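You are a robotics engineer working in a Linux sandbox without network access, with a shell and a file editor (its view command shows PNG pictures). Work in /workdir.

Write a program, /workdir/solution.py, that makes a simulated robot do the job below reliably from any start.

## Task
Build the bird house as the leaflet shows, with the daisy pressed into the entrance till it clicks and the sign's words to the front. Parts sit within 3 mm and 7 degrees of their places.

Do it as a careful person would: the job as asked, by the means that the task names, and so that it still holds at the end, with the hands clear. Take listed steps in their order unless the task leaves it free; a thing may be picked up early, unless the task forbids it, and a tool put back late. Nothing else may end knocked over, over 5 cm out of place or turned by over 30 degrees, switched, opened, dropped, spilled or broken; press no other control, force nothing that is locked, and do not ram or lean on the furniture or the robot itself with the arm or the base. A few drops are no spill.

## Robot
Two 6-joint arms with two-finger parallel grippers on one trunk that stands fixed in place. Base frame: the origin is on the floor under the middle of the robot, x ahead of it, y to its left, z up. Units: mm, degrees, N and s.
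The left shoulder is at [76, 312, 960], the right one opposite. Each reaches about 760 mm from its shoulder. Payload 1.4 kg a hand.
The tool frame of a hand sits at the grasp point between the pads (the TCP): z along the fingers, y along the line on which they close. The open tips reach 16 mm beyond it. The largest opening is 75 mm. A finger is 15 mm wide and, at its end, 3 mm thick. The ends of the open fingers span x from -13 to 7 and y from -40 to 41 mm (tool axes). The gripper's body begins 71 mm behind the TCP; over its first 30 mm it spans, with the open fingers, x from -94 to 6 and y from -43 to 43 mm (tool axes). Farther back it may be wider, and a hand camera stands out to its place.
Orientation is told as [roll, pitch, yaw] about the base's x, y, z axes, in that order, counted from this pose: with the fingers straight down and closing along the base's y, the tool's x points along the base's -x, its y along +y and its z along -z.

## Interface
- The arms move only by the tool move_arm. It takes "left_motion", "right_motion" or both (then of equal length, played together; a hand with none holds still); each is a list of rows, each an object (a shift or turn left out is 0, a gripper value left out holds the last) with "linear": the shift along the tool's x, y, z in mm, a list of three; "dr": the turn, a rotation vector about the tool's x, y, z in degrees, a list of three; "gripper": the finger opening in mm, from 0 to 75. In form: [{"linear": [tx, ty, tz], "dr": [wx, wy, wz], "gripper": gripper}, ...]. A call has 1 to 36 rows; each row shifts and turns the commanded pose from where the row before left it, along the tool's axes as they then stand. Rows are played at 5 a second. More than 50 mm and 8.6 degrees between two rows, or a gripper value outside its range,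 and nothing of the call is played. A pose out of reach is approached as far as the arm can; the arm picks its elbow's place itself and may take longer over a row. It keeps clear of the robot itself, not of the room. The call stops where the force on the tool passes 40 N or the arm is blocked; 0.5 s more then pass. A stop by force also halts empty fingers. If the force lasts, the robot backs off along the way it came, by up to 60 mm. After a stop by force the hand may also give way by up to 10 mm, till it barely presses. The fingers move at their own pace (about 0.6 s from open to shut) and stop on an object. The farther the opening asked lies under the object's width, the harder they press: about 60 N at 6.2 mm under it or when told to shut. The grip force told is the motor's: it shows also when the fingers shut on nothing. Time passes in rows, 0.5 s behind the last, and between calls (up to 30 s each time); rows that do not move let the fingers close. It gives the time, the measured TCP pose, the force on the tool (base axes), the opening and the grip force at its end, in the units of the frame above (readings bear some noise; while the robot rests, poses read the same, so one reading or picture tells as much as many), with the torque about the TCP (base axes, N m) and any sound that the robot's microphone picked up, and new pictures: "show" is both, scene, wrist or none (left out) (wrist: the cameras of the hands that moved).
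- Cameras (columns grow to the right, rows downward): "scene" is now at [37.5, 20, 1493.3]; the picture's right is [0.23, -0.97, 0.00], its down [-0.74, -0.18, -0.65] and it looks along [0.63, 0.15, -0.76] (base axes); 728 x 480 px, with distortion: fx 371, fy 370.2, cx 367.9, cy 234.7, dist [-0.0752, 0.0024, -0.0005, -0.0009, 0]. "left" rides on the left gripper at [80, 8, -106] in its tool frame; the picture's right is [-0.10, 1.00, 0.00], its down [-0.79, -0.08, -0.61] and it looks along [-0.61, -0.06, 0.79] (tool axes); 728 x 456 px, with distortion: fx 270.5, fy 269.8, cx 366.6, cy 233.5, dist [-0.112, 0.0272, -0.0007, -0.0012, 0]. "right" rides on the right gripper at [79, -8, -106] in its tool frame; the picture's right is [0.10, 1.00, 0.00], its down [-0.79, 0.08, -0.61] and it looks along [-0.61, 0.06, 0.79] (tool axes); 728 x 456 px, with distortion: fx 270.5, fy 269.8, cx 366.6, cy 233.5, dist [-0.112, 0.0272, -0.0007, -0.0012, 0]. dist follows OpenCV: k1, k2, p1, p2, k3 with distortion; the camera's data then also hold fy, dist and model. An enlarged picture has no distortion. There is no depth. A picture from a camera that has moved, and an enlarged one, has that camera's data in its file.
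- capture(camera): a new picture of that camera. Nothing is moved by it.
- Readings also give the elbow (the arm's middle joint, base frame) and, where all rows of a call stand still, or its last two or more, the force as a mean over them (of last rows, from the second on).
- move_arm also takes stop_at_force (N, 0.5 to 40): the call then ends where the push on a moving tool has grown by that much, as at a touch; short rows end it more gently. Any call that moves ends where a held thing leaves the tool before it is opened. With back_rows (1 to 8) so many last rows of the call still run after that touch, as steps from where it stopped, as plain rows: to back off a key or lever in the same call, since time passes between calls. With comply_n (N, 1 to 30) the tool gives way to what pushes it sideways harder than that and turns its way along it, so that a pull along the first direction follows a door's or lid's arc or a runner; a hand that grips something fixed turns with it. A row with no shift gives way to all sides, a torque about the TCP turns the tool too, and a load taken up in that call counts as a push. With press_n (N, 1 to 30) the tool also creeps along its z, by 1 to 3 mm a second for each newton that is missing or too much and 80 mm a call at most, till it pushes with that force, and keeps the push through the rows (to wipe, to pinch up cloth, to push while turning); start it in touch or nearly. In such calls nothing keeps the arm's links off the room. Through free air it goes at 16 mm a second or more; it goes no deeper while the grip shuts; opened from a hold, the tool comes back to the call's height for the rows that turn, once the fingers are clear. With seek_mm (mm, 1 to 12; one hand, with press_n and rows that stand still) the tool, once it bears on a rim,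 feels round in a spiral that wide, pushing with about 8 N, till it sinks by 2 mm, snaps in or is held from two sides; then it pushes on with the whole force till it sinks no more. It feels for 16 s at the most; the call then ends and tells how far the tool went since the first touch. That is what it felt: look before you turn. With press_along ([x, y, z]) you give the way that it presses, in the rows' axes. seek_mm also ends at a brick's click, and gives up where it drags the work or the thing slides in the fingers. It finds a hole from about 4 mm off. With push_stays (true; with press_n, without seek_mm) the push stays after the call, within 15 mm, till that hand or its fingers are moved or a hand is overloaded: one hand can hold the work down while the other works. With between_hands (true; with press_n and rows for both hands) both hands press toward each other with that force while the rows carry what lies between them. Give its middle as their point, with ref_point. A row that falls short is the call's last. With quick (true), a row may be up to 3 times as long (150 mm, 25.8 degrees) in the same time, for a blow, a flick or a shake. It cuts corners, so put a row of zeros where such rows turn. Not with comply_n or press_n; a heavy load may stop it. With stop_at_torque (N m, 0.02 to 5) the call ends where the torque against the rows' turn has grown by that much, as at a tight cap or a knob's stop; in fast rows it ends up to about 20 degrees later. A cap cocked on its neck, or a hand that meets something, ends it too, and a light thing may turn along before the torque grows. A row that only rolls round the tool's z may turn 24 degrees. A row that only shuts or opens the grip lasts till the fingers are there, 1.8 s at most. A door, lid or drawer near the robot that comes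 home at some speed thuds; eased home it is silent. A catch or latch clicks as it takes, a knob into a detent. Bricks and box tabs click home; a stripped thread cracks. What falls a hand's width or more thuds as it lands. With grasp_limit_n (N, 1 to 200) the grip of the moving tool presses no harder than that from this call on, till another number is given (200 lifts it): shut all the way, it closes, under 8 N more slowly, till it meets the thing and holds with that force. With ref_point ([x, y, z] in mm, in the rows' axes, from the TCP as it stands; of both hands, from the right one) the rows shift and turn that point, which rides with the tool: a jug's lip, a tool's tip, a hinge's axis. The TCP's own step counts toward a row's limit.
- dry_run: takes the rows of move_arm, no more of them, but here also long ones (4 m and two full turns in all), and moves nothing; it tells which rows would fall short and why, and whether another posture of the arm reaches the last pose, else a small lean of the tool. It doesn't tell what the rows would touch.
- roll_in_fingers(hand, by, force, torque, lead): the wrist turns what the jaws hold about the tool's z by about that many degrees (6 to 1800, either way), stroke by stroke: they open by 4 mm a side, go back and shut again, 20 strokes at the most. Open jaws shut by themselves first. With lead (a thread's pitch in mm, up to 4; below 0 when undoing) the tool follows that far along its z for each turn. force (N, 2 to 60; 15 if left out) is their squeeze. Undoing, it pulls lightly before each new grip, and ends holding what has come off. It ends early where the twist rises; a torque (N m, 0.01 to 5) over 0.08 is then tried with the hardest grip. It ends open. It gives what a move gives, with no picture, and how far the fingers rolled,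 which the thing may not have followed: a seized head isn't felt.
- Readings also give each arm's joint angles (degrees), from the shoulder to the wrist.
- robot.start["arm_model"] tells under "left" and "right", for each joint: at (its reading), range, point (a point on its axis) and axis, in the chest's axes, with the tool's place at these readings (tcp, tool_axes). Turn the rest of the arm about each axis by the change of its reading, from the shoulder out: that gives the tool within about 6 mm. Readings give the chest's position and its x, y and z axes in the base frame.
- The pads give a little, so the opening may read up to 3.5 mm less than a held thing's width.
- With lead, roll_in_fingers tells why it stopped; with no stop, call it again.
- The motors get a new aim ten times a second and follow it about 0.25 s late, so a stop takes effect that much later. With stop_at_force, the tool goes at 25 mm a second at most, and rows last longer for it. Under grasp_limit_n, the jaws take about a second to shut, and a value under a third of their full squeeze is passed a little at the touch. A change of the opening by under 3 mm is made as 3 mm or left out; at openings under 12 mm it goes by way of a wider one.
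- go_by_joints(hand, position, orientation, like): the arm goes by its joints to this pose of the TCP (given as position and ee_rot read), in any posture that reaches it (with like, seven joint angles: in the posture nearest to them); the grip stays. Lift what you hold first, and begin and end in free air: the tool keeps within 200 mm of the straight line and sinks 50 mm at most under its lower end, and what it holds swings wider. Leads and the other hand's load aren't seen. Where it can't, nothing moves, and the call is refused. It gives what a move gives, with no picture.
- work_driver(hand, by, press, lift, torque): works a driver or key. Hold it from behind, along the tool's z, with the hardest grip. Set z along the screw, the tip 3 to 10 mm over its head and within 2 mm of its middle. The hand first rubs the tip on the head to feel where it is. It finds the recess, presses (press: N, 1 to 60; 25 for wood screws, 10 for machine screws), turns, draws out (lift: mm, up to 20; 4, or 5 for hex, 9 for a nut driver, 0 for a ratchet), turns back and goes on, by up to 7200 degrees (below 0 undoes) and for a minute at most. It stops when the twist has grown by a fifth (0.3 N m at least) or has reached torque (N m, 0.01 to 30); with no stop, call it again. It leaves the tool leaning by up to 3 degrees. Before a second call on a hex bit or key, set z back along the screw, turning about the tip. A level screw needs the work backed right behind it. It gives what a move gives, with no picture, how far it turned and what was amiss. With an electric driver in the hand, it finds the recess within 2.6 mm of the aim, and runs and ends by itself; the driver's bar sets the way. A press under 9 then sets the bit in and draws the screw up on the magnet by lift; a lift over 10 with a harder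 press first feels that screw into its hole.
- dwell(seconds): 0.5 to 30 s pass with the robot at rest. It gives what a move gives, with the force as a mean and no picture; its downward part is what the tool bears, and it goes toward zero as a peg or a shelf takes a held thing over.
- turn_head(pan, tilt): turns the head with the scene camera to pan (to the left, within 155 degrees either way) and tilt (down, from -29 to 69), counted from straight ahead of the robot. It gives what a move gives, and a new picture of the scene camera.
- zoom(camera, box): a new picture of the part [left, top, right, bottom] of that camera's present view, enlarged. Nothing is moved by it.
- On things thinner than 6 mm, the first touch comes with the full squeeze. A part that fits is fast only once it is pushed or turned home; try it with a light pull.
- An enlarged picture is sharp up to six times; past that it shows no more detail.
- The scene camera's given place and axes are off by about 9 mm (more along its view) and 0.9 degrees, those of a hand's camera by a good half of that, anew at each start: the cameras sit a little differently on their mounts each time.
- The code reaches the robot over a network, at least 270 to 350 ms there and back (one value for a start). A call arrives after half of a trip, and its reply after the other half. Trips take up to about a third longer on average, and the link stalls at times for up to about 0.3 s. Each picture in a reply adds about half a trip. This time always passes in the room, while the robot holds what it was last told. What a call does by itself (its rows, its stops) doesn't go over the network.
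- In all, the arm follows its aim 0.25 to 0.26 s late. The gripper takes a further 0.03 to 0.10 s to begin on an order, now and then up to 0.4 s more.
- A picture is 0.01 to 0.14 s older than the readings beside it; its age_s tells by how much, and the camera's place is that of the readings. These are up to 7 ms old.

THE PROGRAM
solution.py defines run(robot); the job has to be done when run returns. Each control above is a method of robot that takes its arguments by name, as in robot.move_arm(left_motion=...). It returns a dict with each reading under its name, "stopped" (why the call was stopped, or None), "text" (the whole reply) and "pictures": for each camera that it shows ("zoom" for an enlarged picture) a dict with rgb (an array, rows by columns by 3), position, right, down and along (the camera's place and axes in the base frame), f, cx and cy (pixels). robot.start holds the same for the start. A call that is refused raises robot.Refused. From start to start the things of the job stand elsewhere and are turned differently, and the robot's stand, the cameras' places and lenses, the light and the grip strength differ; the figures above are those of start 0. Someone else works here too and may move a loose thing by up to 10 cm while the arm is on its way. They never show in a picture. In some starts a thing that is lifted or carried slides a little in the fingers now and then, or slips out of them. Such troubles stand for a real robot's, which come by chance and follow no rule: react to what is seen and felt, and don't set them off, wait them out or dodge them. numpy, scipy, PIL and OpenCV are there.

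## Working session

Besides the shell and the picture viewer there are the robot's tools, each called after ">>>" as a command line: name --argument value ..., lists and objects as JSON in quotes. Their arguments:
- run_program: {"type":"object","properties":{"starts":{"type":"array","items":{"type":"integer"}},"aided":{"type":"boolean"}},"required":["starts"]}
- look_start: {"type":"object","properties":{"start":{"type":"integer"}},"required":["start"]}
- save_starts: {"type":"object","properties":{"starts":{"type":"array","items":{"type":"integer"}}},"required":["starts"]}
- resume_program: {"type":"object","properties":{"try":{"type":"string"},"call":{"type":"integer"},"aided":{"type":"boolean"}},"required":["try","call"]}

Start 0 reads:
time_s: 0.0
left_position: [255.8, 472.5, 968.7]
left_ee_rot: [0.7, -0.1, 0.0]
left_force: [0.0, -0.8, 0.5]
left_ft_torque: [0.03, -0.02, -0.02]
left_finger_gap: 74.9
left_grip_force: 0.0
left_joint angles: [-35.4, 4.6, 0.0, 102.3, 72.6, 90.6, -35.4]
left_elbow: [94.1, 323.9, 1222.9]
right_position: [267.1, -452.1, 989.1]
right_ee_rot: [-0.6, 0.0, -0.1]
right_force: [-0.2, 0.3, -0.4]
right_ft_torque: [-0.01, 0.0, 0.0]
right_finger_gap: 74.9
right_grip_force: 0.1
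right_joint angles: [-30.9, 4.4, 0.0, 98.0, 77.3, 90.5, -30.9]
right_elbow: [93.9, -321.2, 1223.0]
chest position: [0.1, 0.2, 960.0]
chest axes: [[1.0, -0.0002, 0.0], [0.0002, 1.0, 0.0], [0.0, 0.0, 1.0]]
head pan, tilt: [13.5, 49.3]
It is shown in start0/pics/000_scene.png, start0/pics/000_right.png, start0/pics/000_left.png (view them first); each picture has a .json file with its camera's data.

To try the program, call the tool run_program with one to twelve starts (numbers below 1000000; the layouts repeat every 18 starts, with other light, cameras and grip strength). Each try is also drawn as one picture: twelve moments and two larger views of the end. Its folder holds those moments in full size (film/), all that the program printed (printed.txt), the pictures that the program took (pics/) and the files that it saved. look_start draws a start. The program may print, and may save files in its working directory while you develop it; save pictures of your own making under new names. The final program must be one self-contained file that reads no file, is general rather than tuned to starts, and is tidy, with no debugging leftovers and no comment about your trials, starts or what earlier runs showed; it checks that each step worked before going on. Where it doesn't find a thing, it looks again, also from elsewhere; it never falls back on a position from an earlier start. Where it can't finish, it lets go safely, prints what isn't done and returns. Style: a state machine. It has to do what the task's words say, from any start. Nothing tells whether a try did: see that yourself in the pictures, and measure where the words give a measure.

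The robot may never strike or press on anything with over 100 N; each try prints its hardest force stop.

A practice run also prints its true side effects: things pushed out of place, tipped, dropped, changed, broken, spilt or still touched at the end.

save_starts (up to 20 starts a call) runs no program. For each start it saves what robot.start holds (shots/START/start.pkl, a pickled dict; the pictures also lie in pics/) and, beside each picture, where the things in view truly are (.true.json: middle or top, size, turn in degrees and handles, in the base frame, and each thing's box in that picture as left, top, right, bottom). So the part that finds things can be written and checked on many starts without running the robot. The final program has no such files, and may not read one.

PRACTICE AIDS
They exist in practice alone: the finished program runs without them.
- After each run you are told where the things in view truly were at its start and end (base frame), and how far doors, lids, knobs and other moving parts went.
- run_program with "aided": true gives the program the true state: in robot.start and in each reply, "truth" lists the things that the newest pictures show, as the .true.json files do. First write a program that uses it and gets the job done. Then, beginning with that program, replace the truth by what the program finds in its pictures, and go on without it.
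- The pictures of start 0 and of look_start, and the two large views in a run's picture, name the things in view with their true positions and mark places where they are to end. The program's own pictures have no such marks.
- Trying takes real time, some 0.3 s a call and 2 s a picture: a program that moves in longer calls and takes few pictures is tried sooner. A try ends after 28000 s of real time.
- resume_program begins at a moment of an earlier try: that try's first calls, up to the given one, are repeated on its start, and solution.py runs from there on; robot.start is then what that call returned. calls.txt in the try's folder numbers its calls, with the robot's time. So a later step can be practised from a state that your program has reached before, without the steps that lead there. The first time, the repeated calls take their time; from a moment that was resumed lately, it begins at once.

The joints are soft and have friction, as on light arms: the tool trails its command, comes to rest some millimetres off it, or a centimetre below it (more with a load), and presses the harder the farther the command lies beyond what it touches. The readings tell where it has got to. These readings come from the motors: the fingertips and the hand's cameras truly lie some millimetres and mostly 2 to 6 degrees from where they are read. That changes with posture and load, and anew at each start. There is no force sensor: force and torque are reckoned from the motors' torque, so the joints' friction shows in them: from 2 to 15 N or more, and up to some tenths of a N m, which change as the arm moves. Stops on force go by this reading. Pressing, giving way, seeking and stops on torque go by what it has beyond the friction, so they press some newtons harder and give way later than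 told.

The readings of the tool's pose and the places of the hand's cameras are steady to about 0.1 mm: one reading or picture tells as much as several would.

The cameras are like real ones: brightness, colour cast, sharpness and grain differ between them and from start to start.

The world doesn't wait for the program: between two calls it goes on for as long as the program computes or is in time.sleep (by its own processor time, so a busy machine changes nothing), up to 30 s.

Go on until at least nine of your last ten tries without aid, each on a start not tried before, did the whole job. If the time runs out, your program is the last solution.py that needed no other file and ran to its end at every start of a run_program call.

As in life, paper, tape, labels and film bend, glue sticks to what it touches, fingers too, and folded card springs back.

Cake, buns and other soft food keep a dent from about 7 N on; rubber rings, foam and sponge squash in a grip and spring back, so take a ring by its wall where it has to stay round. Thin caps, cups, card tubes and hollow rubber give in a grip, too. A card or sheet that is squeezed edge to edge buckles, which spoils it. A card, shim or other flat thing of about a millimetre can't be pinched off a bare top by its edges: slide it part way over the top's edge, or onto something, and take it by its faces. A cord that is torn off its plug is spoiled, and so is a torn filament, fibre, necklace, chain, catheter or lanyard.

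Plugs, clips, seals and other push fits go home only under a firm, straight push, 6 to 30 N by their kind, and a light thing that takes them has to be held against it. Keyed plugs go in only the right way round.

```bash
cd /workdir && ls -laR . | head -50 && cat start0/pics/*.json && nproc && free -g && python3 -c "import cv2, numpy, scipy; print(cv2.__version__, numpy.__version__, scipy.__version__)"
```

```text
.:
total 16
drwxr-xr-x  4 agent agent 4096 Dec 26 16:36 .
drwxr-xr-x 22 root  root  4096 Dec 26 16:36 ..
drwxr-xr-x  2 agent agent 4096 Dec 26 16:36 pics
drwxr-xr-x  3 agent agent 4096 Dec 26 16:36 start0

./pics:
total 8
drwxr-xr-x 2 agent agent 4096 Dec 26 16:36 .
drwxr-xr-x 4 agent agent 4096 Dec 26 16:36 ..

./start0:
total 12
drwxr-xr-x 3 agent agent 4096 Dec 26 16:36 .
drwxr-xr-x 4 agent agent 4096 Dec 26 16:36 ..
drwxr-xr-x 2 agent agent 4096 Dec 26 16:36 pics

./start0/pics:
total 1432
drwxr-xr-x 2 agent agent   4096 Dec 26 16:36 .
drwxr-xr-x 3 agent agent   4096 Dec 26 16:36 ..
-rw-r--r-- 1 agent agent    276 Jan  1  1970 000_left.json
-rw-r--r-- 1 agent agent 462319 Jan  1  1970 000_left.png
-rw-r--r-- 1 agent agent    276 Jan  1  1970 000_right.json
-rw-r--r-- 1 agent agent 418365 Jan  1  1970 000_right.png
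-rw-r--r-- 1 agent agent    274 Jan  1  1970 000_scene.json
-rw-r--r-- 1 agent agent 557113 Jan  1  1970 000_scene.png
{"position": [177.0, 479.3, 1076.2], "right": [0.0961, 0.9953, 0.0124], "down": [0.7862, -0.0835, 0.6123], "along": [0.6104, -0.0491, -0.7905], "f": 270.5, "cx": 366.6, "cy": 233.5, "fy": 269.8, "dist": [-0.112, 0.0272, -0.0007, -0.0012, 0], "model": "radial", "age_s": 0.032}{"position": [187.8, -459.0, 1096.9], "right": [-0.0975, 0.9952, -0.0115], "down": [0.787, 0.0842, 0.6111], "along": [0.6091, 0.0506, -0.7915], "f": 270.5, "cx": 366.6, "cy": 233.5, "fy": 269.8, "dist": [-0.112, 0.0272, -0.0007, -0.0012, 0], "model": "radial", "age_s": 0.032}{"position": [37.5, 20.0, 1493.3], "right": [0.2331, -0.9725, 0.0], "down": [-0.7377, -0.1768, -0.6515], "along": [0.6336, 0.1519, -0.7586], "f": 371.0, "cx": 367.9, "cy": 234.7, "fy": 370.2, "dist": [-0.0752, 0.0024, -0.0005, -0.0009, 0], "model": "radial", "age_s": 0.026}2
               total        used        free      shared  buff/cache   available
Mem:               3           0           3           0           0           3
Swap:              0           0           0
4.12.0 2.3.5 1.16.1
```

View /workdir/start0/pics/000_scene.png

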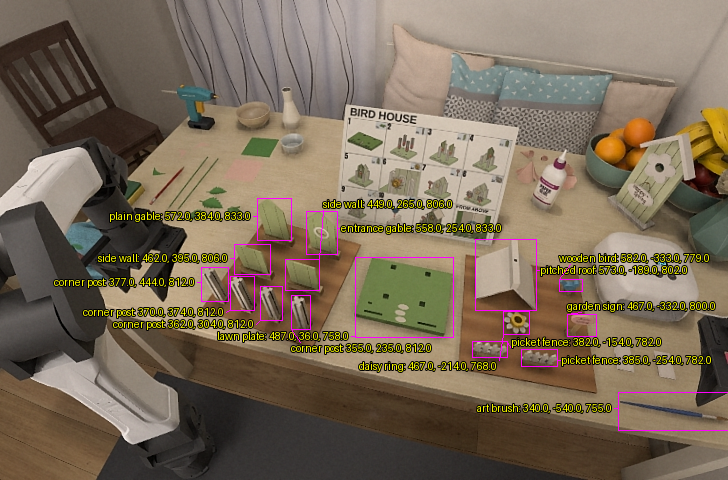

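View /workdir/start0/pics/000_left.png

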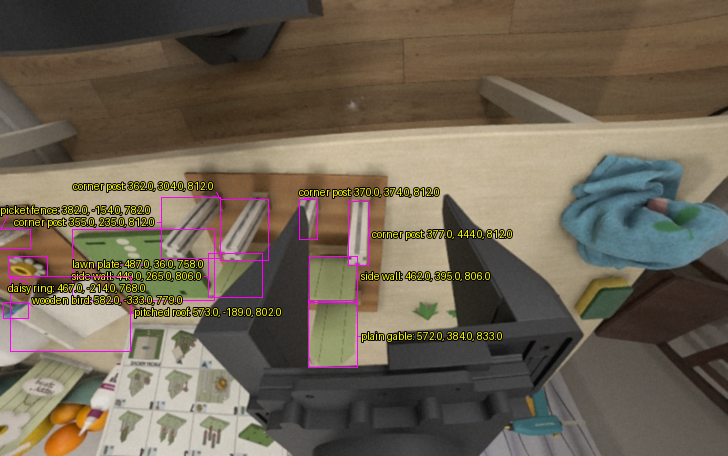

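View /workdir/start0/pics/000_right.png

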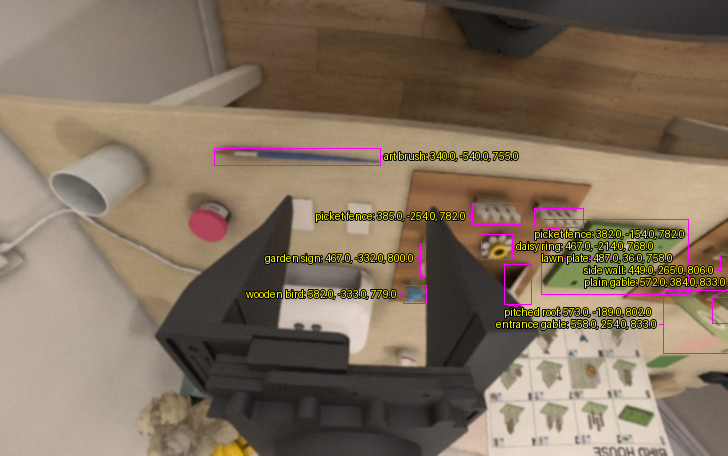

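>>> save_starts --starts '[0,1,2,3,4,5,6,7,8,9,10,11,12,13,14,15,16,17]'

```text
shots/0: start.pkl, pics/000_scene.true.json, pics/000_right.true.json, pics/000_left.true.json
shots/1: start.pkl, pics/000_scene.true.json, pics/000_right.true.json, pics/000_left.true.json
shots/2: start.pkl, pics/000_scene.true.json, pics/000_right.true.json, pics/000_left.true.json
shots/3: start.pkl, pics/000_scene.true.json, pics/000_right.true.json, pics/000_left.true.json
shots/4: start.pkl, pics/000_scene.true.json, pics/000_right.true.json, pics/000_left.true.json
shots/5: start.pkl, pics/000_scene.true.json, pics/000_right.true.json, pics/000_left.true.json
shots/6: start.pkl, pics/000_scene.true.json, pics/000_right.true.json, pics/000_left.true.json
shots/7: start.pkl, pics/000_scene.true.json, pics/000_right.true.json, pics/000_left.true.json
shots/8: start.pkl, pics/000_scene.true.json, pics/000_right.true.json, pics/000_left.true.json
shots/9: start.pkl, pics/000_scene.true.json, pics/000_right.true.json, pics/000_left.true.json
shots/10: start.pkl, pics/000_scene.true.json, pics/000_right.true.json, pics/000_left.true.json
shots/11: start.pkl, pics/000_scene.true.json, pics/000_right.true.json, pics/000_left.true.json
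shots/12: start.pkl, pics/000_scene.true.json, pics/000_right.true.json, pics/000_left.true.json
shots/13: start.pkl, pics/000_scene.true.json, pics/000_right.true.json, pics/000_left.true.json
shots/14: start.pkl, pics/000_scene.true.json, pics/000_right.true.json, pics/000_left.true.json
shots/15: start.pkl, pics/000_scene.true.json, pics/000_right.true.json, pics/000_left.true.json
shots/16: start.pkl, pics/000_scene.true.json, pics/000_right.true.json, pics/000_left.true.json
shots/17: start.pkl, pics/000_scene.true.json, pics/000_right.true.json, pics/000_left.true.json
```

```bash
cd /workdir && cat > solution.py <<'EOF'
import numpy as np, pickle
def run(robot):
    s = robot.start
    print({k:(v if k not in ('pictures',) else list(v)) for k,v in s.items()})
    for box in ([335,95,525,245],[340,100,430,170],[425,110,520,180],[338,150,428,215],[420,160,515,240],[338,175,428,240],[345,245,465,345],[190,190,350,340],[460,230,610,380]):
        r = robot.zoom(camera='scene', box=box)
        p = r['pictures']['zoom']
        print({k:(v if k!='rgb' else v.shape) for k,v in p.items()})
    print(r['text'])
    print(list(r.keys()))
EOF
```

```text
(no output)
```

>>> run_program --starts '[0]' --aided true

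```text
start 0: the program ran to its end; ended at 4 s after 9 calls; force stops 0; side effects: none; picture: runs/002_start0/film.png
truly, at the start (base frame, mm): lawn plate middle [487.0, 36.0, 758.0], turned -91.0 degrees; corner post middle [377.0, 444.0, 812.0], turned -96.0 degrees; corner post middle [370.0, 374.0, 812.0], turned -96.0 degrees; corner post middle [362.0, 304.0, 812.0], turned -96.0 degrees; corner post middle [355.0, 235.0, 812.0], turned -96.0 degrees; side wall middle [462.0, 395.0, 806.0], turned -96.0 degrees; side wall middle [449.0, 265.0, 806.0], turned -96.0 degrees; plain gable middle [572.0, 384.0, 833.0], turned -96.0 degrees; entrance gable middle [558.0, 254.0, 833.0], turned -96.0 degrees; pitched roof middle [573.0, -189.0, 802.0], turned -89.0 degrees; picket fence middle [382.0, -154.0, 782.0], turned -89.0 degrees; picket fence middle [385.0, -254.0, 782.0], turned -89.0 degrees; garden sign middle [467.0, -332.0, 800.0], turned -89.0 degrees; wooden bird middle [582.0, -333.0, 779.0], turned -89.0 degrees; daisy ring middle [467.0, -214.0, 768.0], turned -94.0 degrees; art brush middle [340.0, -540.0, 755.0], turned -90.0 degrees
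truly, at the end (base frame, mm): lawn plate middle [487.0, 36.0, 758.0], turned -91.0 degrees; corner post middle [377.0, 444.0, 812.0], turned -96.0 degrees; corner post middle [370.0, 374.0, 812.0], turned -96.0 degrees; corner post middle [362.0, 304.0, 812.0], turned -96.0 degrees; corner post middle [355.0, 235.0, 812.0], turned -96.0 degrees; side wall middle [462.0, 395.0, 806.0], turned -96.0 degrees; side wall middle [449.0, 265.0, 806.0], turned -96.0 degrees; plain gable middle [572.0, 384.0, 833.0], turned -96.0 degrees; entrance gable middle [558.0, 254.0, 833.0], turned -96.0 degrees; pitched roof middle [573.0, -189.0, 802.0], turned -89.0 degrees; picket fence middle [382.0, -154.0, 782.0], turned -89.0 degrees; picket fence middle [385.0, -254.0, 782.0], turned -89.0 degrees; garden sign middle [467.0, -332.0, 800.0], turned -89.0 degrees; wooden bird middle [582.0, -333.0, 779.0], turned -89.0 degrees; daisy ring middle [467.0, -214.0, 768.0], turned -94.0 degrees; art brush middle [340.0, -540.0, 755.0], turned -90.0 degrees
, 0.9999, -0.0108], [-0.0002, -0.0108, -0.9999]]}}}
{'position': array([  37.5,   20. , 1493.3]), 'right': array([ 0.2333, -0.9724,  0.    ]), 'down': array([-0.7377, -0.177 , -0.6515]), 'along': array([ 0.6335,  0.152 , -0.7586]), 'f': 1152.7, 'cx': 164.8, 'cy': 446.2, 'age_s': 0.05, 'rgb': (479, 728, 3)}
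{'position': array([  37.5,   20. , 1493.3]), 'right': array([ 0.2333, -0.9724,  0.    ]), 'down': array([-0.7377, -0.177 , -0.6515]), 'along': array([ 0.6335,  0.152 , -0.7586]), 'f': 2480.8, 'cx': 247.5, 'cy': 913.7, 'age_s': 0.042, 'rgb': (479, 728, 3)}
{'position': array([  37.5,   20. , 1493.3]), 'right': array([ 0.2333, -0.9724,  0.    ]), 'down': array([-0.7377, -0.177 , -0.6515]), 'along': array([ 0.6335,  0.152 , -0.7586]), 'f': 2441.7, 'cx': -336.9, 'cy': 840.8, 'age_s': 0.035, 'rgb': (479, 728, 3)}
{'position': array([  37.5,   20. , 1493.3]), 'right': array([ 0.2333, -0.9724,  0.    ]), 'down': array([-0.7377, -0.177 , -0.6515]), 'along': array([ 0.6335,  0.152 , -0.7586]), 'f': 2708.6, 'cx': 252.5, 'cy': 623.3, 'age_s': 0.05, 'rgb': (479, 728, 3)}
{'position': array([  37.5,   20. , 1493.3]), 'right': array([ 0.2333, -0.9724,  0.    ]), 'down': array([-0.7377, -0.177 , -0.6515]), 'along': array([ 0.6335,  0.152 , -0.7586]), 'f': 2180.9, 'cx': -229.2, 'cy': 446.8, 'age_s': 0.042, 'rgb': (479, 728, 3)}
{'position': array([  37.5,   20. , 1493.3]), 'right': array([ 0.2333, -0.9724,  0.    ]), 'down': array([-0.7377, -0.177 , -0.6515]), 'along': array([ 0.6335,  0.152 , -0.7586]), 'f': 2716.5, 'cx': 252.5, 'cy': 439.7, 'age_s': 0.034, 'rgb': (479, 728, 3)}
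{'position': array([  37.5,   20. , 1493.3]), 'right': array([ 0.2333, -0.9724,  0.    ]), 'down': array([-0.7377, -0.177 , -0.6515]), 'along': array([ 0.6335,  0.152 , -0.7586]), 'f': 1748.0, 'cx': 186.4, 'cy': -48.8, 'age_s': 0.03, 'rgb': (479, 728, 3)}
{'position': array([  37.5,   20. , 1493.3]), 'right': array([ 0.2333, -0.9724,  0.    ]), 'down': array([-0.7377, -0.177 , -0.6515]), 'along': array([ 0.6335,  0.152 , -0.7586]), 'f': 1155.5, 'cx': 675.3, 'cy': 142.0, 'age_s': 0.035, 'rgb': (479, 728, 3)}
{'position': array([  37.5,   20. , 1493.3]), 'right': array([ 0.2333, -0.9724,  0.    ]), 'down': array([-0.7377, -0.177 , -0.6515]), 'along': array([ 0.6335,  0.152 , -0.7586]), 'f': 1124.1, 'cx': -162.4, 'cy': 14.3, 'age_s': 0.027, 'rgb': (479, 728, 3)}
3.03 times; it has an f, cx and cy of its own
['stopped', 'text', '3.03 times; it has an f, cx and cy of its own', 'truth', 'pictures']
```

```bash
cd /workdir && ls -R runs | head -60; cat runs/002_start0/printed.txt | head -c 9000; echo; cat shots/0/pics/000_scene.true.json
```

```text
runs:
002_start0

runs/002_start0:
calls.txt
film
film.png
pics
printed.txt
solution.py

runs/002_start0/film:
00_0s.png
01_0s.png
02_0s.png
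03_0s.png
04_0s.png
05_0s.png
06_4s.png
07_4s.png
08_4s.png
09_4s.png
10_4s.png
11_4s.png

runs/002_start0/pics:
000_left.json
000_left.png
000_right.json
000_right.png
000_scene.json
000_scene.png
001_zoom.json
001_zoom.png
002_zoom.json
002_zoom.png
003_zoom.json
003_zoom.png
004_zoom.json
004_zoom.png
005_zoom.json
005_zoom.png
006_zoom.json
006_zoom.png
007_zoom.json
007_zoom.png
008_zoom.json
008_zoom.png
009_zoom.json
009_zoom.png
{'stopped': None, 'text': 'time_s: 0.0\nleft_position: [255.8, 472.5, 968.7]\nleft_ee_rot: [0.7, -0.1, 0.0]\nleft_force: [0.0, -0.8, 0.5]\nleft_ft_torque: [0.03, -0.02, -0.02]\nleft_finger_gap: 74.9\nleft_grip_force: 0.0\nleft_joint angles: [-35.4, 4.6, 0.0, 102.3, 72.6, 90.6, -35.4]\nleft_elbow: [94.1, 323.9, 1222.9]\nright_position: [267.1, -452.1, 989.1]\nright_ee_rot: [-0.6, 0.0, -0.1]\nright_force: [-0.2, 0.3, -0.4]\nright_ft_torque: [-0.01, 0.0, 0.0]\nright_finger_gap: 74.9\nright_grip_force: 0.1\nright_joint angles: [-30.9, 4.4, 0.0, 98.0, 77.3, 90.5, -30.9]\nright_elbow: [93.9, -321.2, 1223.0]\nchest position: [0.1, 0.2, 960.0]\nchest axes: [[1.0, -0.0002, 0.0], [0.0002, 1.0, 0.0], [0.0, 0.0, 1.0]]\nhead pan, tilt: [13.5, 49.3]', 'time_s': 0.0, 'left_position': [255.8, 472.5, 968.7], 'left_ee_rot': [0.7, -0.1, 0.0], 'left_force': [0.0, -0.8, 0.5], 'left_ft_torque': [0.03, -0.02, -0.02], 'left_finger_gap': 74.9, 'left_grip_force': 0.0, 'left_joint angles': [-35.4, 4.6, 0.0, 102.3, 72.6, 90.6, -35.4], 'left_elbow': [94.1, 323.9, 1222.9], 'right_position': [267.1, -452.1, 989.1], 'right_ee_rot': [-0.6, 0.0, -0.1], 'right_force': [-0.2, 0.3, -0.4], 'right_ft_torque': [-0.01, 0.0, 0.0], 'right_finger_gap': 74.9, 'right_grip_force': 0.1, 'right_joint angles': [-30.9, 4.4, 0.0, 98.0, 77.3, 90.5, -30.9], 'right_elbow': [93.9, -321.2, 1223.0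], 'chest position': [0.1, 0.2, 960.0], 'chest axes': [[1.0, -0.0002, 0.0], [0.0002, 1.0, 0.0], [0.0, 0.0, 1.0]], 'head pan, tilt': [13.5, 49.3], 'truth': [{'name': 'lawn plate', 'centre': [487.0, 36.0, 758.0], 'size': [200.0, 160.0, 16.0], 'yaw': -91.0, 'tilt': 0, 'foot_top_z': [750.0, 766.0]}, {'name': 'corner post', 'centre': [377.0, 444.0, 812.0], 'size': [20.0, 20.0, 111.0], 'yaw': -96.0, 'tilt': 0, 'foot_top_z': [757.0, 868.0]}, {'name': 'corner post', 'centre': [370.0, 374.0, 812.0], 'size': [20.0, 20.0, 111.0], 'yaw': -96.0, 'tilt': 0, 'foot_top_z': [757.0, 868.0]}, {'name': 'corner post', 'centre': [362.0, 304.0, 812.0], 'size': [20.0, 20.0, 111.0], 'yaw': -96.0, 'tilt': 0, 'foot_top_z': [757.0, 868.0]}, {'name': 'corner post', 'centre': [355.0, 235.0, 812.0], 'size': [20.0, 20.0, 111.0], 'yaw': -96.0, 'tilt': 0, 'foot_top_z': [757.0, 868.0]}, {'name': 'side wall', 'centre': [462.0, 395.0, 806.0], 'size': [71.0, 100.0, 4.0], 'yaw': -96.0, 'tilt': 90, 'foot_top_z': [756.0, 856.0]}, {'name': 'side wall', 'centre': [449.0, 265.0, 806.0], 'size': [71.0, 100.0, 4.0], 'yaw': -96.0, 'tilt': 90, 'foot_top_z': [756.0, 856.0]}, {'name': 'plain gable', 'centre': [572.0, 384.0, 833.0], 'size': [71.0, 154.0, 4.0], 'yaw': -96.0, 'tilt': 90, 'foot_top_z': [756.0, 910.0]}, {'name': 'entrance gable', 'centre': [558.0, 254.0, 833.0], 'size': [71.0, 154.0, 4.0], 'yaw': -96.0, 'tilt': 90, 'foot_top_z': [756.0, 910.0]}, {'name': 'pitched roof', 'centre': [573.0, -189.0, 802.0], 'size': [139.0, 122.0, 92.0], 'yaw': -89.0, 'tilt': 0, 'foot_top_z': [756.0, 848.0]}, {'name': 'picket fence', 'centre': [382.0, -154.0, 782.0], 'size': [64.0, 5.0, 51.0], 'yaw': -89.0, 'tilt': 0, 'foot_top_z': [757.0, 808.0]}, {'name': 'picket fence', 'centre': [385.0, -254.0, 782.0], 'size': [64.0, 5.0, 51.0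], 'yaw': -89.0, 'tilt': 0, 'foot_top_z': [757.0, 808.0]}, {'name': 'garden sign', 'centre': [467.0, -332.0, 800.0], 'size': [48.0, 11.0, 88.0], 'yaw': -89.0, 'tilt': 0, 'foot_top_z': [756.0, 844.0]}, {'name': 'wooden bird', 'centre': [582.0, -333.0, 779.0], 'size': [53.0, 14.0, 45.0], 'yaw': -89.0, 'tilt': 0, 'foot_top_z': [756.0, 801.0]}, {'name': 'daisy ring', 'centre': [467.0, -214.0, 768.0], 'size': [54.0, 54.0, 24.0], 'yaw': -94.0, 'tilt': 0, 'foot_top_z': [756.0, 780.0]}, {'name': 'art brush', 'centre': [340.0, -540.0, 755.0], 'size': [225.0, 9.0, 10.0], 'yaw': -90.0, 'tilt': 0, 'foot_top_z': [750.0, 760.0]}], 'pictures': ['scene', 'right', 'left'], 'arm_model': {'left': {'at': [-35.44, 4.64, 0.0, 102.3, 72.57, 90.57, -35.43], 'range': [[-148.0, 173.0], [-88.0, 118.0], [0.0, 0.0], [2.0, 175.0], [-88.0, 88.0], [2.0, 178.0], [-118.0, 118.0]], 'point': [[60.0, 300.0, -40.9], [76.3, 311.6, 0.0], [76.3, 311.6, 0.0], [93.7, 324.0, 263.1], [298.9, 470.0, 249.1], [331.6, 493.3, 175.5], [299.4, 470.9, 139.8]], 'axis': [[0.0, 0.0, -1.0], [-0.5799, 0.8147, 0.0], [0.0, 0.0, 0.0], [-0.5799, 0.8147, 0.0], [-0.5799, 0.8147, 0.0], [0.8147, 0.5799, 0.0084], [-0.0011, -0.0131, 0.9999]], 'slides': [False, False, False, False, False, False, False], 'tcp': [255.6, 472.6, 8.8], 'tool_axes': [[-1.0, -0.0003, -0.0011], [-0.0003, 0.9999, 0.0131], [0.0011, 0.0131, -0.9999]]}, 'right': {'at': [-30.93, 4.37, 0.0, 98.0, 77.33, 90.54, -30.86], 'range': [[-148.0, 173.0], [-88.0, 118.0], [0.0, 0.0], [2.0, 175.0], [-88.0, 88.0], [2.0, 178.0], [-118.0, 118.0]], 'point': [[60.0, -300.0, -40.9], [77.2, -310.3, 0.0], [77.2, -310.3, 0.0], [94.4, -320.6, 263.2], [310.7, -450.2, 269.4], [344.9, -470.7, 195.6], [311.1, -450.8, 160.1]], 'axis': [[0.0, 0.0, 1.0], [0.5139, 0.8578, 0.0], [0.0, 0.0, 0.0], [0.5139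, 0.8578, 0.0], [0.5139, 0.8578, 0.0], [-0.8578, 0.5139, -0.0054], [-0.0002, -0.0108, -0.9999]], 'slides': [False, False, False, False, False, False, False], 'tcp': [267.0, -452.2, 29.1], 'tool_axes': [[-1.0, 0.0012, 0.0002], [0.0012, 0.9999, -0.0108], [-0.0002, -0.0108, -0.9999]]}}}
{'position': array([  37.5,   20. , 1493.3]), 'right': array([ 0.2333, -0.9724,  0.    ]), 'down': array([-0.7377, -0.177 , -0.6515]), 'along': array([ 0.6335,  0.152 , -0.7586]), 'f': 1152.7, 'cx': 164.8, 'cy': 446.2, 'age_s': 0.05, 'rgb': (479, 728, 3)}
{'position': array([  37.5,   20. , 1493.3]), 'right': array([ 0.2333, -0.9724,  0.    ]), 'down': array([-0.7377, -0.177 , -0.6515]), 'along': array([ 0.6335,  0.152 , -0.7586]), 'f': 2480.8, 'cx': 247.5, 'cy': 913.7, 'age_s': 0.042, 'rgb': (479, 728, 3)}
{'position': array([  37.5,   20. , 1493.3]), 'right': array([ 0.2333, -0.9724,  0.    ]), 'down': array([-0.7377, -0.177 , -0.6515]), 'along': array([ 0.6335,  0.152 , -0.7586]), 'f': 2441.7, 'cx': -336.9, 'cy': 840.8, 'age_s': 0.035, 'rgb': (479, 728, 3)}
{'position': array([  37.5,   20. , 1493.3]), 'right': array([ 0.2333, -0.9724,  0.    ]), 'down': array([-0.7377, -0.177 , -0.6515]), 'along': array([ 0.6335,  0.152 , -0.7586]), 'f': 2708.6, 'cx': 252.5, 'cy': 623.3, 'age_s': 0.05, 'rgb': (479, 728, 3)}
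{'position': array([  37.5,   20. , 1493.3]), 'right': array([ 0.2333, -0.9724,  0.    ]), 'down': array([-0.7377, -0.177 , -0.6515]), 'along': array([ 0.6335,  0.152 , -0.7586]), 'f': 2180.9, 'cx': -229.2, 'cy': 446.8, 'age_s': 0.042, 'rgb': (479, 728, 3)}
{'position': array([  37.5,   20. , 1493.3]), 'right': array([ 0.2333, -0.9724,  0.    ]), 'down': array([-0.7377, -0.177 , -0.6515]), 'along': array([ 0.6335,  0.152 , -0.7586]), 'f': 2716.5, 'cx': 252.5, 'cy': 439.7, 'age_s': 0.034, 'rgb': (479, 728, 3)}
{'position': array([  37.5,   20. , 1493.3]), 'right': array([ 0.2333, -0.9724,  0.    ]), 'down': array([-0.7377, -0.177 , -0.6515]), 'along': array([ 0.6335,  0.152 , -0.7586]), 'f': 1748.0, 'cx': 186.4, 'cy': -48.8, 'age_s': 0.03, 'rgb': (479, 728, 3)}
{'position': array([  37.5,   20. , 1493.3]), 'right': array([ 0.2333, -0.9724,  0.    ]), 'down': array([-0.7377, -0.177 , -0.6515]), 'along': array([ 0.6335,  0.152 , -0.7586]), 'f': 1155.5, 'cx': 675.3, 'cy': 142.0, 'age_s': 0.035, 'rgb': (479, 728, 3)}
{'position': array([  37.5,   20. , 1493.3]), 'right': array([ 0.2333, -0.9724,  0.    ]), 'down': array([-0.7377, -0.177 , -0.6515]), 'along': array([ 0.6335,  0.152 , -0.7586]), 'f': 1124.1, 'cx': -162.4, 'cy': 14.3, 'age_s': 0.027, 'rgb': (479, 728, 3)}
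3.03 times; it has an f, cx and cy of its own
['stopped', 'text', '3.03 times; it has an f, cx and cy of its own', 'truth', 'pictures']

{"time_s": 0.0, "things": [{"name": "lawn plate", "centre": [487.0, 36.0, 758.0], "size": [200.0, 160.0, 16.0], "yaw": -91.0, "tilt": 0, "foot_top_z": [750.0, 766.0], "box": [355, 257, 453, 337]}, {"name": "corner post", "centre": [377.0, 444.0, 812.0], "size": [20.0, 20.0, 111.0], "yaw": -96.0, "tilt": 0, "foot_top_z": [757.0, 868.0], "box": [201, 267, 228, 301]}, {"name": "corner post", "centre": [370.0, 374.0, 812.0], "size": [20.0, 20.0, 111.0], "yaw": -96.0, "tilt": 0, "foot_top_z": [757.0, 868.0], "box": [230, 276, 254, 310]}, {"name": "corner post", "centre": [362.0, 304.0, 812.0], "size": [20.0, 20.0, 111.0], "yaw": -96.0, "tilt": 0, "foot_top_z": [757.0, 868.0], "box": [260, 286, 282, 320]}, {"name": "corner post", "centre": [355.0, 235.0, 812.0], "size": [20.0, 20.0, 111.0], "yaw": -96.0, "tilt": 0, "foot_top_z": [757.0, 868.0], "box": [291, 295, 310, 329]}, {"name": "side wall", "centre": [462.0, 395.0, 806.0], "size": [71.0, 100.0, 4.0], "yaw": -96.0, "tilt": 90, "foot_top_z": [756.0, 856.0], "box": [234, 244, 270, 274]}, {"name": "side wall", "centre": [449.0, 265.0, 806.0], "size": [71.0, 100.0, 4.0], "yaw": -96.0, "tilt": 90, "foot_top_z": [756.0, 856.0], "box": [285, 259, 319, 290]}, {"name": "plain gable", "centre": [572.0, 384.0, 833.0], "size": [71.0, 154.0, 4.0], "yaw": -96.0, "tilt": 90, "foot_top_z": [756.0, 910.0], "box": [257, 198, 291, 240]}, {"name": "entrance gable", "centre": [558.0, 254.0, 833.0], "size": [71.0, 154.0, 4.0], "yaw": -96.0, "tilt": 90, "foot_top_z": [756.0, 910.0], "box": [306, 211, 337, 254]}, {"name": "pitched roof", "centre": [573.0, -189.0, 802.0], "size": [139.0, 122.0, 92.0], "yaw": -89.0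, "tilt": 0, "foot_top_z": [756.0, 848.0], "box": [475, 239, 536, 310]}, {"name": "picket fence", "centre": [382.0, -154.0, 782.0], "size": [64.0, 5.0, 51.0], "yaw": -89.0, "tilt": 0, "foot_top_z": [757.0, 808.0], "box": [472, 341, 507, 357]}, {"name": "picket fence", "centre": [385.0, -254.0, 782.0], "size": [64.0, 5.0, 51.0], "yaw": -89.0, "tilt": 0, "foot_top_z": [757.0, 808.0], "box": [521, 349, 557, 366]}, {"name": "garden sign", "centre": [467.0, -332.0, 800.0], "size": [48.0, 11.0, 88.0], "yaw": -89.0, "tilt": 0, "foot_top_z": [756.0, 844.0], "box": [567, 314, 596, 336]}, {"name": "wooden bird", "centre": [582.0, -333.0, 779.0], "size": [53.0, 14.0, 45.0], "yaw": -89.0, "tilt": 0, "foot_top_z": [756.0, 801.0], "box": [559, 279, 582, 291]}, {"name": "daisy ring", "centre": [467.0, -214.0, 768.0], "size": [54.0, 54.0, 24.0], "yaw": -94.0, "tilt": 0, "foot_top_z": [756.0, 780.0], "box": [503, 311, 529, 334]}, {"name": "art brush", "centre": [340.0, -540.0, 755.0], "size": [225.0, 9.0, 10.0], "yaw": -90.0, "tilt": 0, "foot_top_z": [750.0, 760.0], "box": [618, 392, 732, 430]}]}
```

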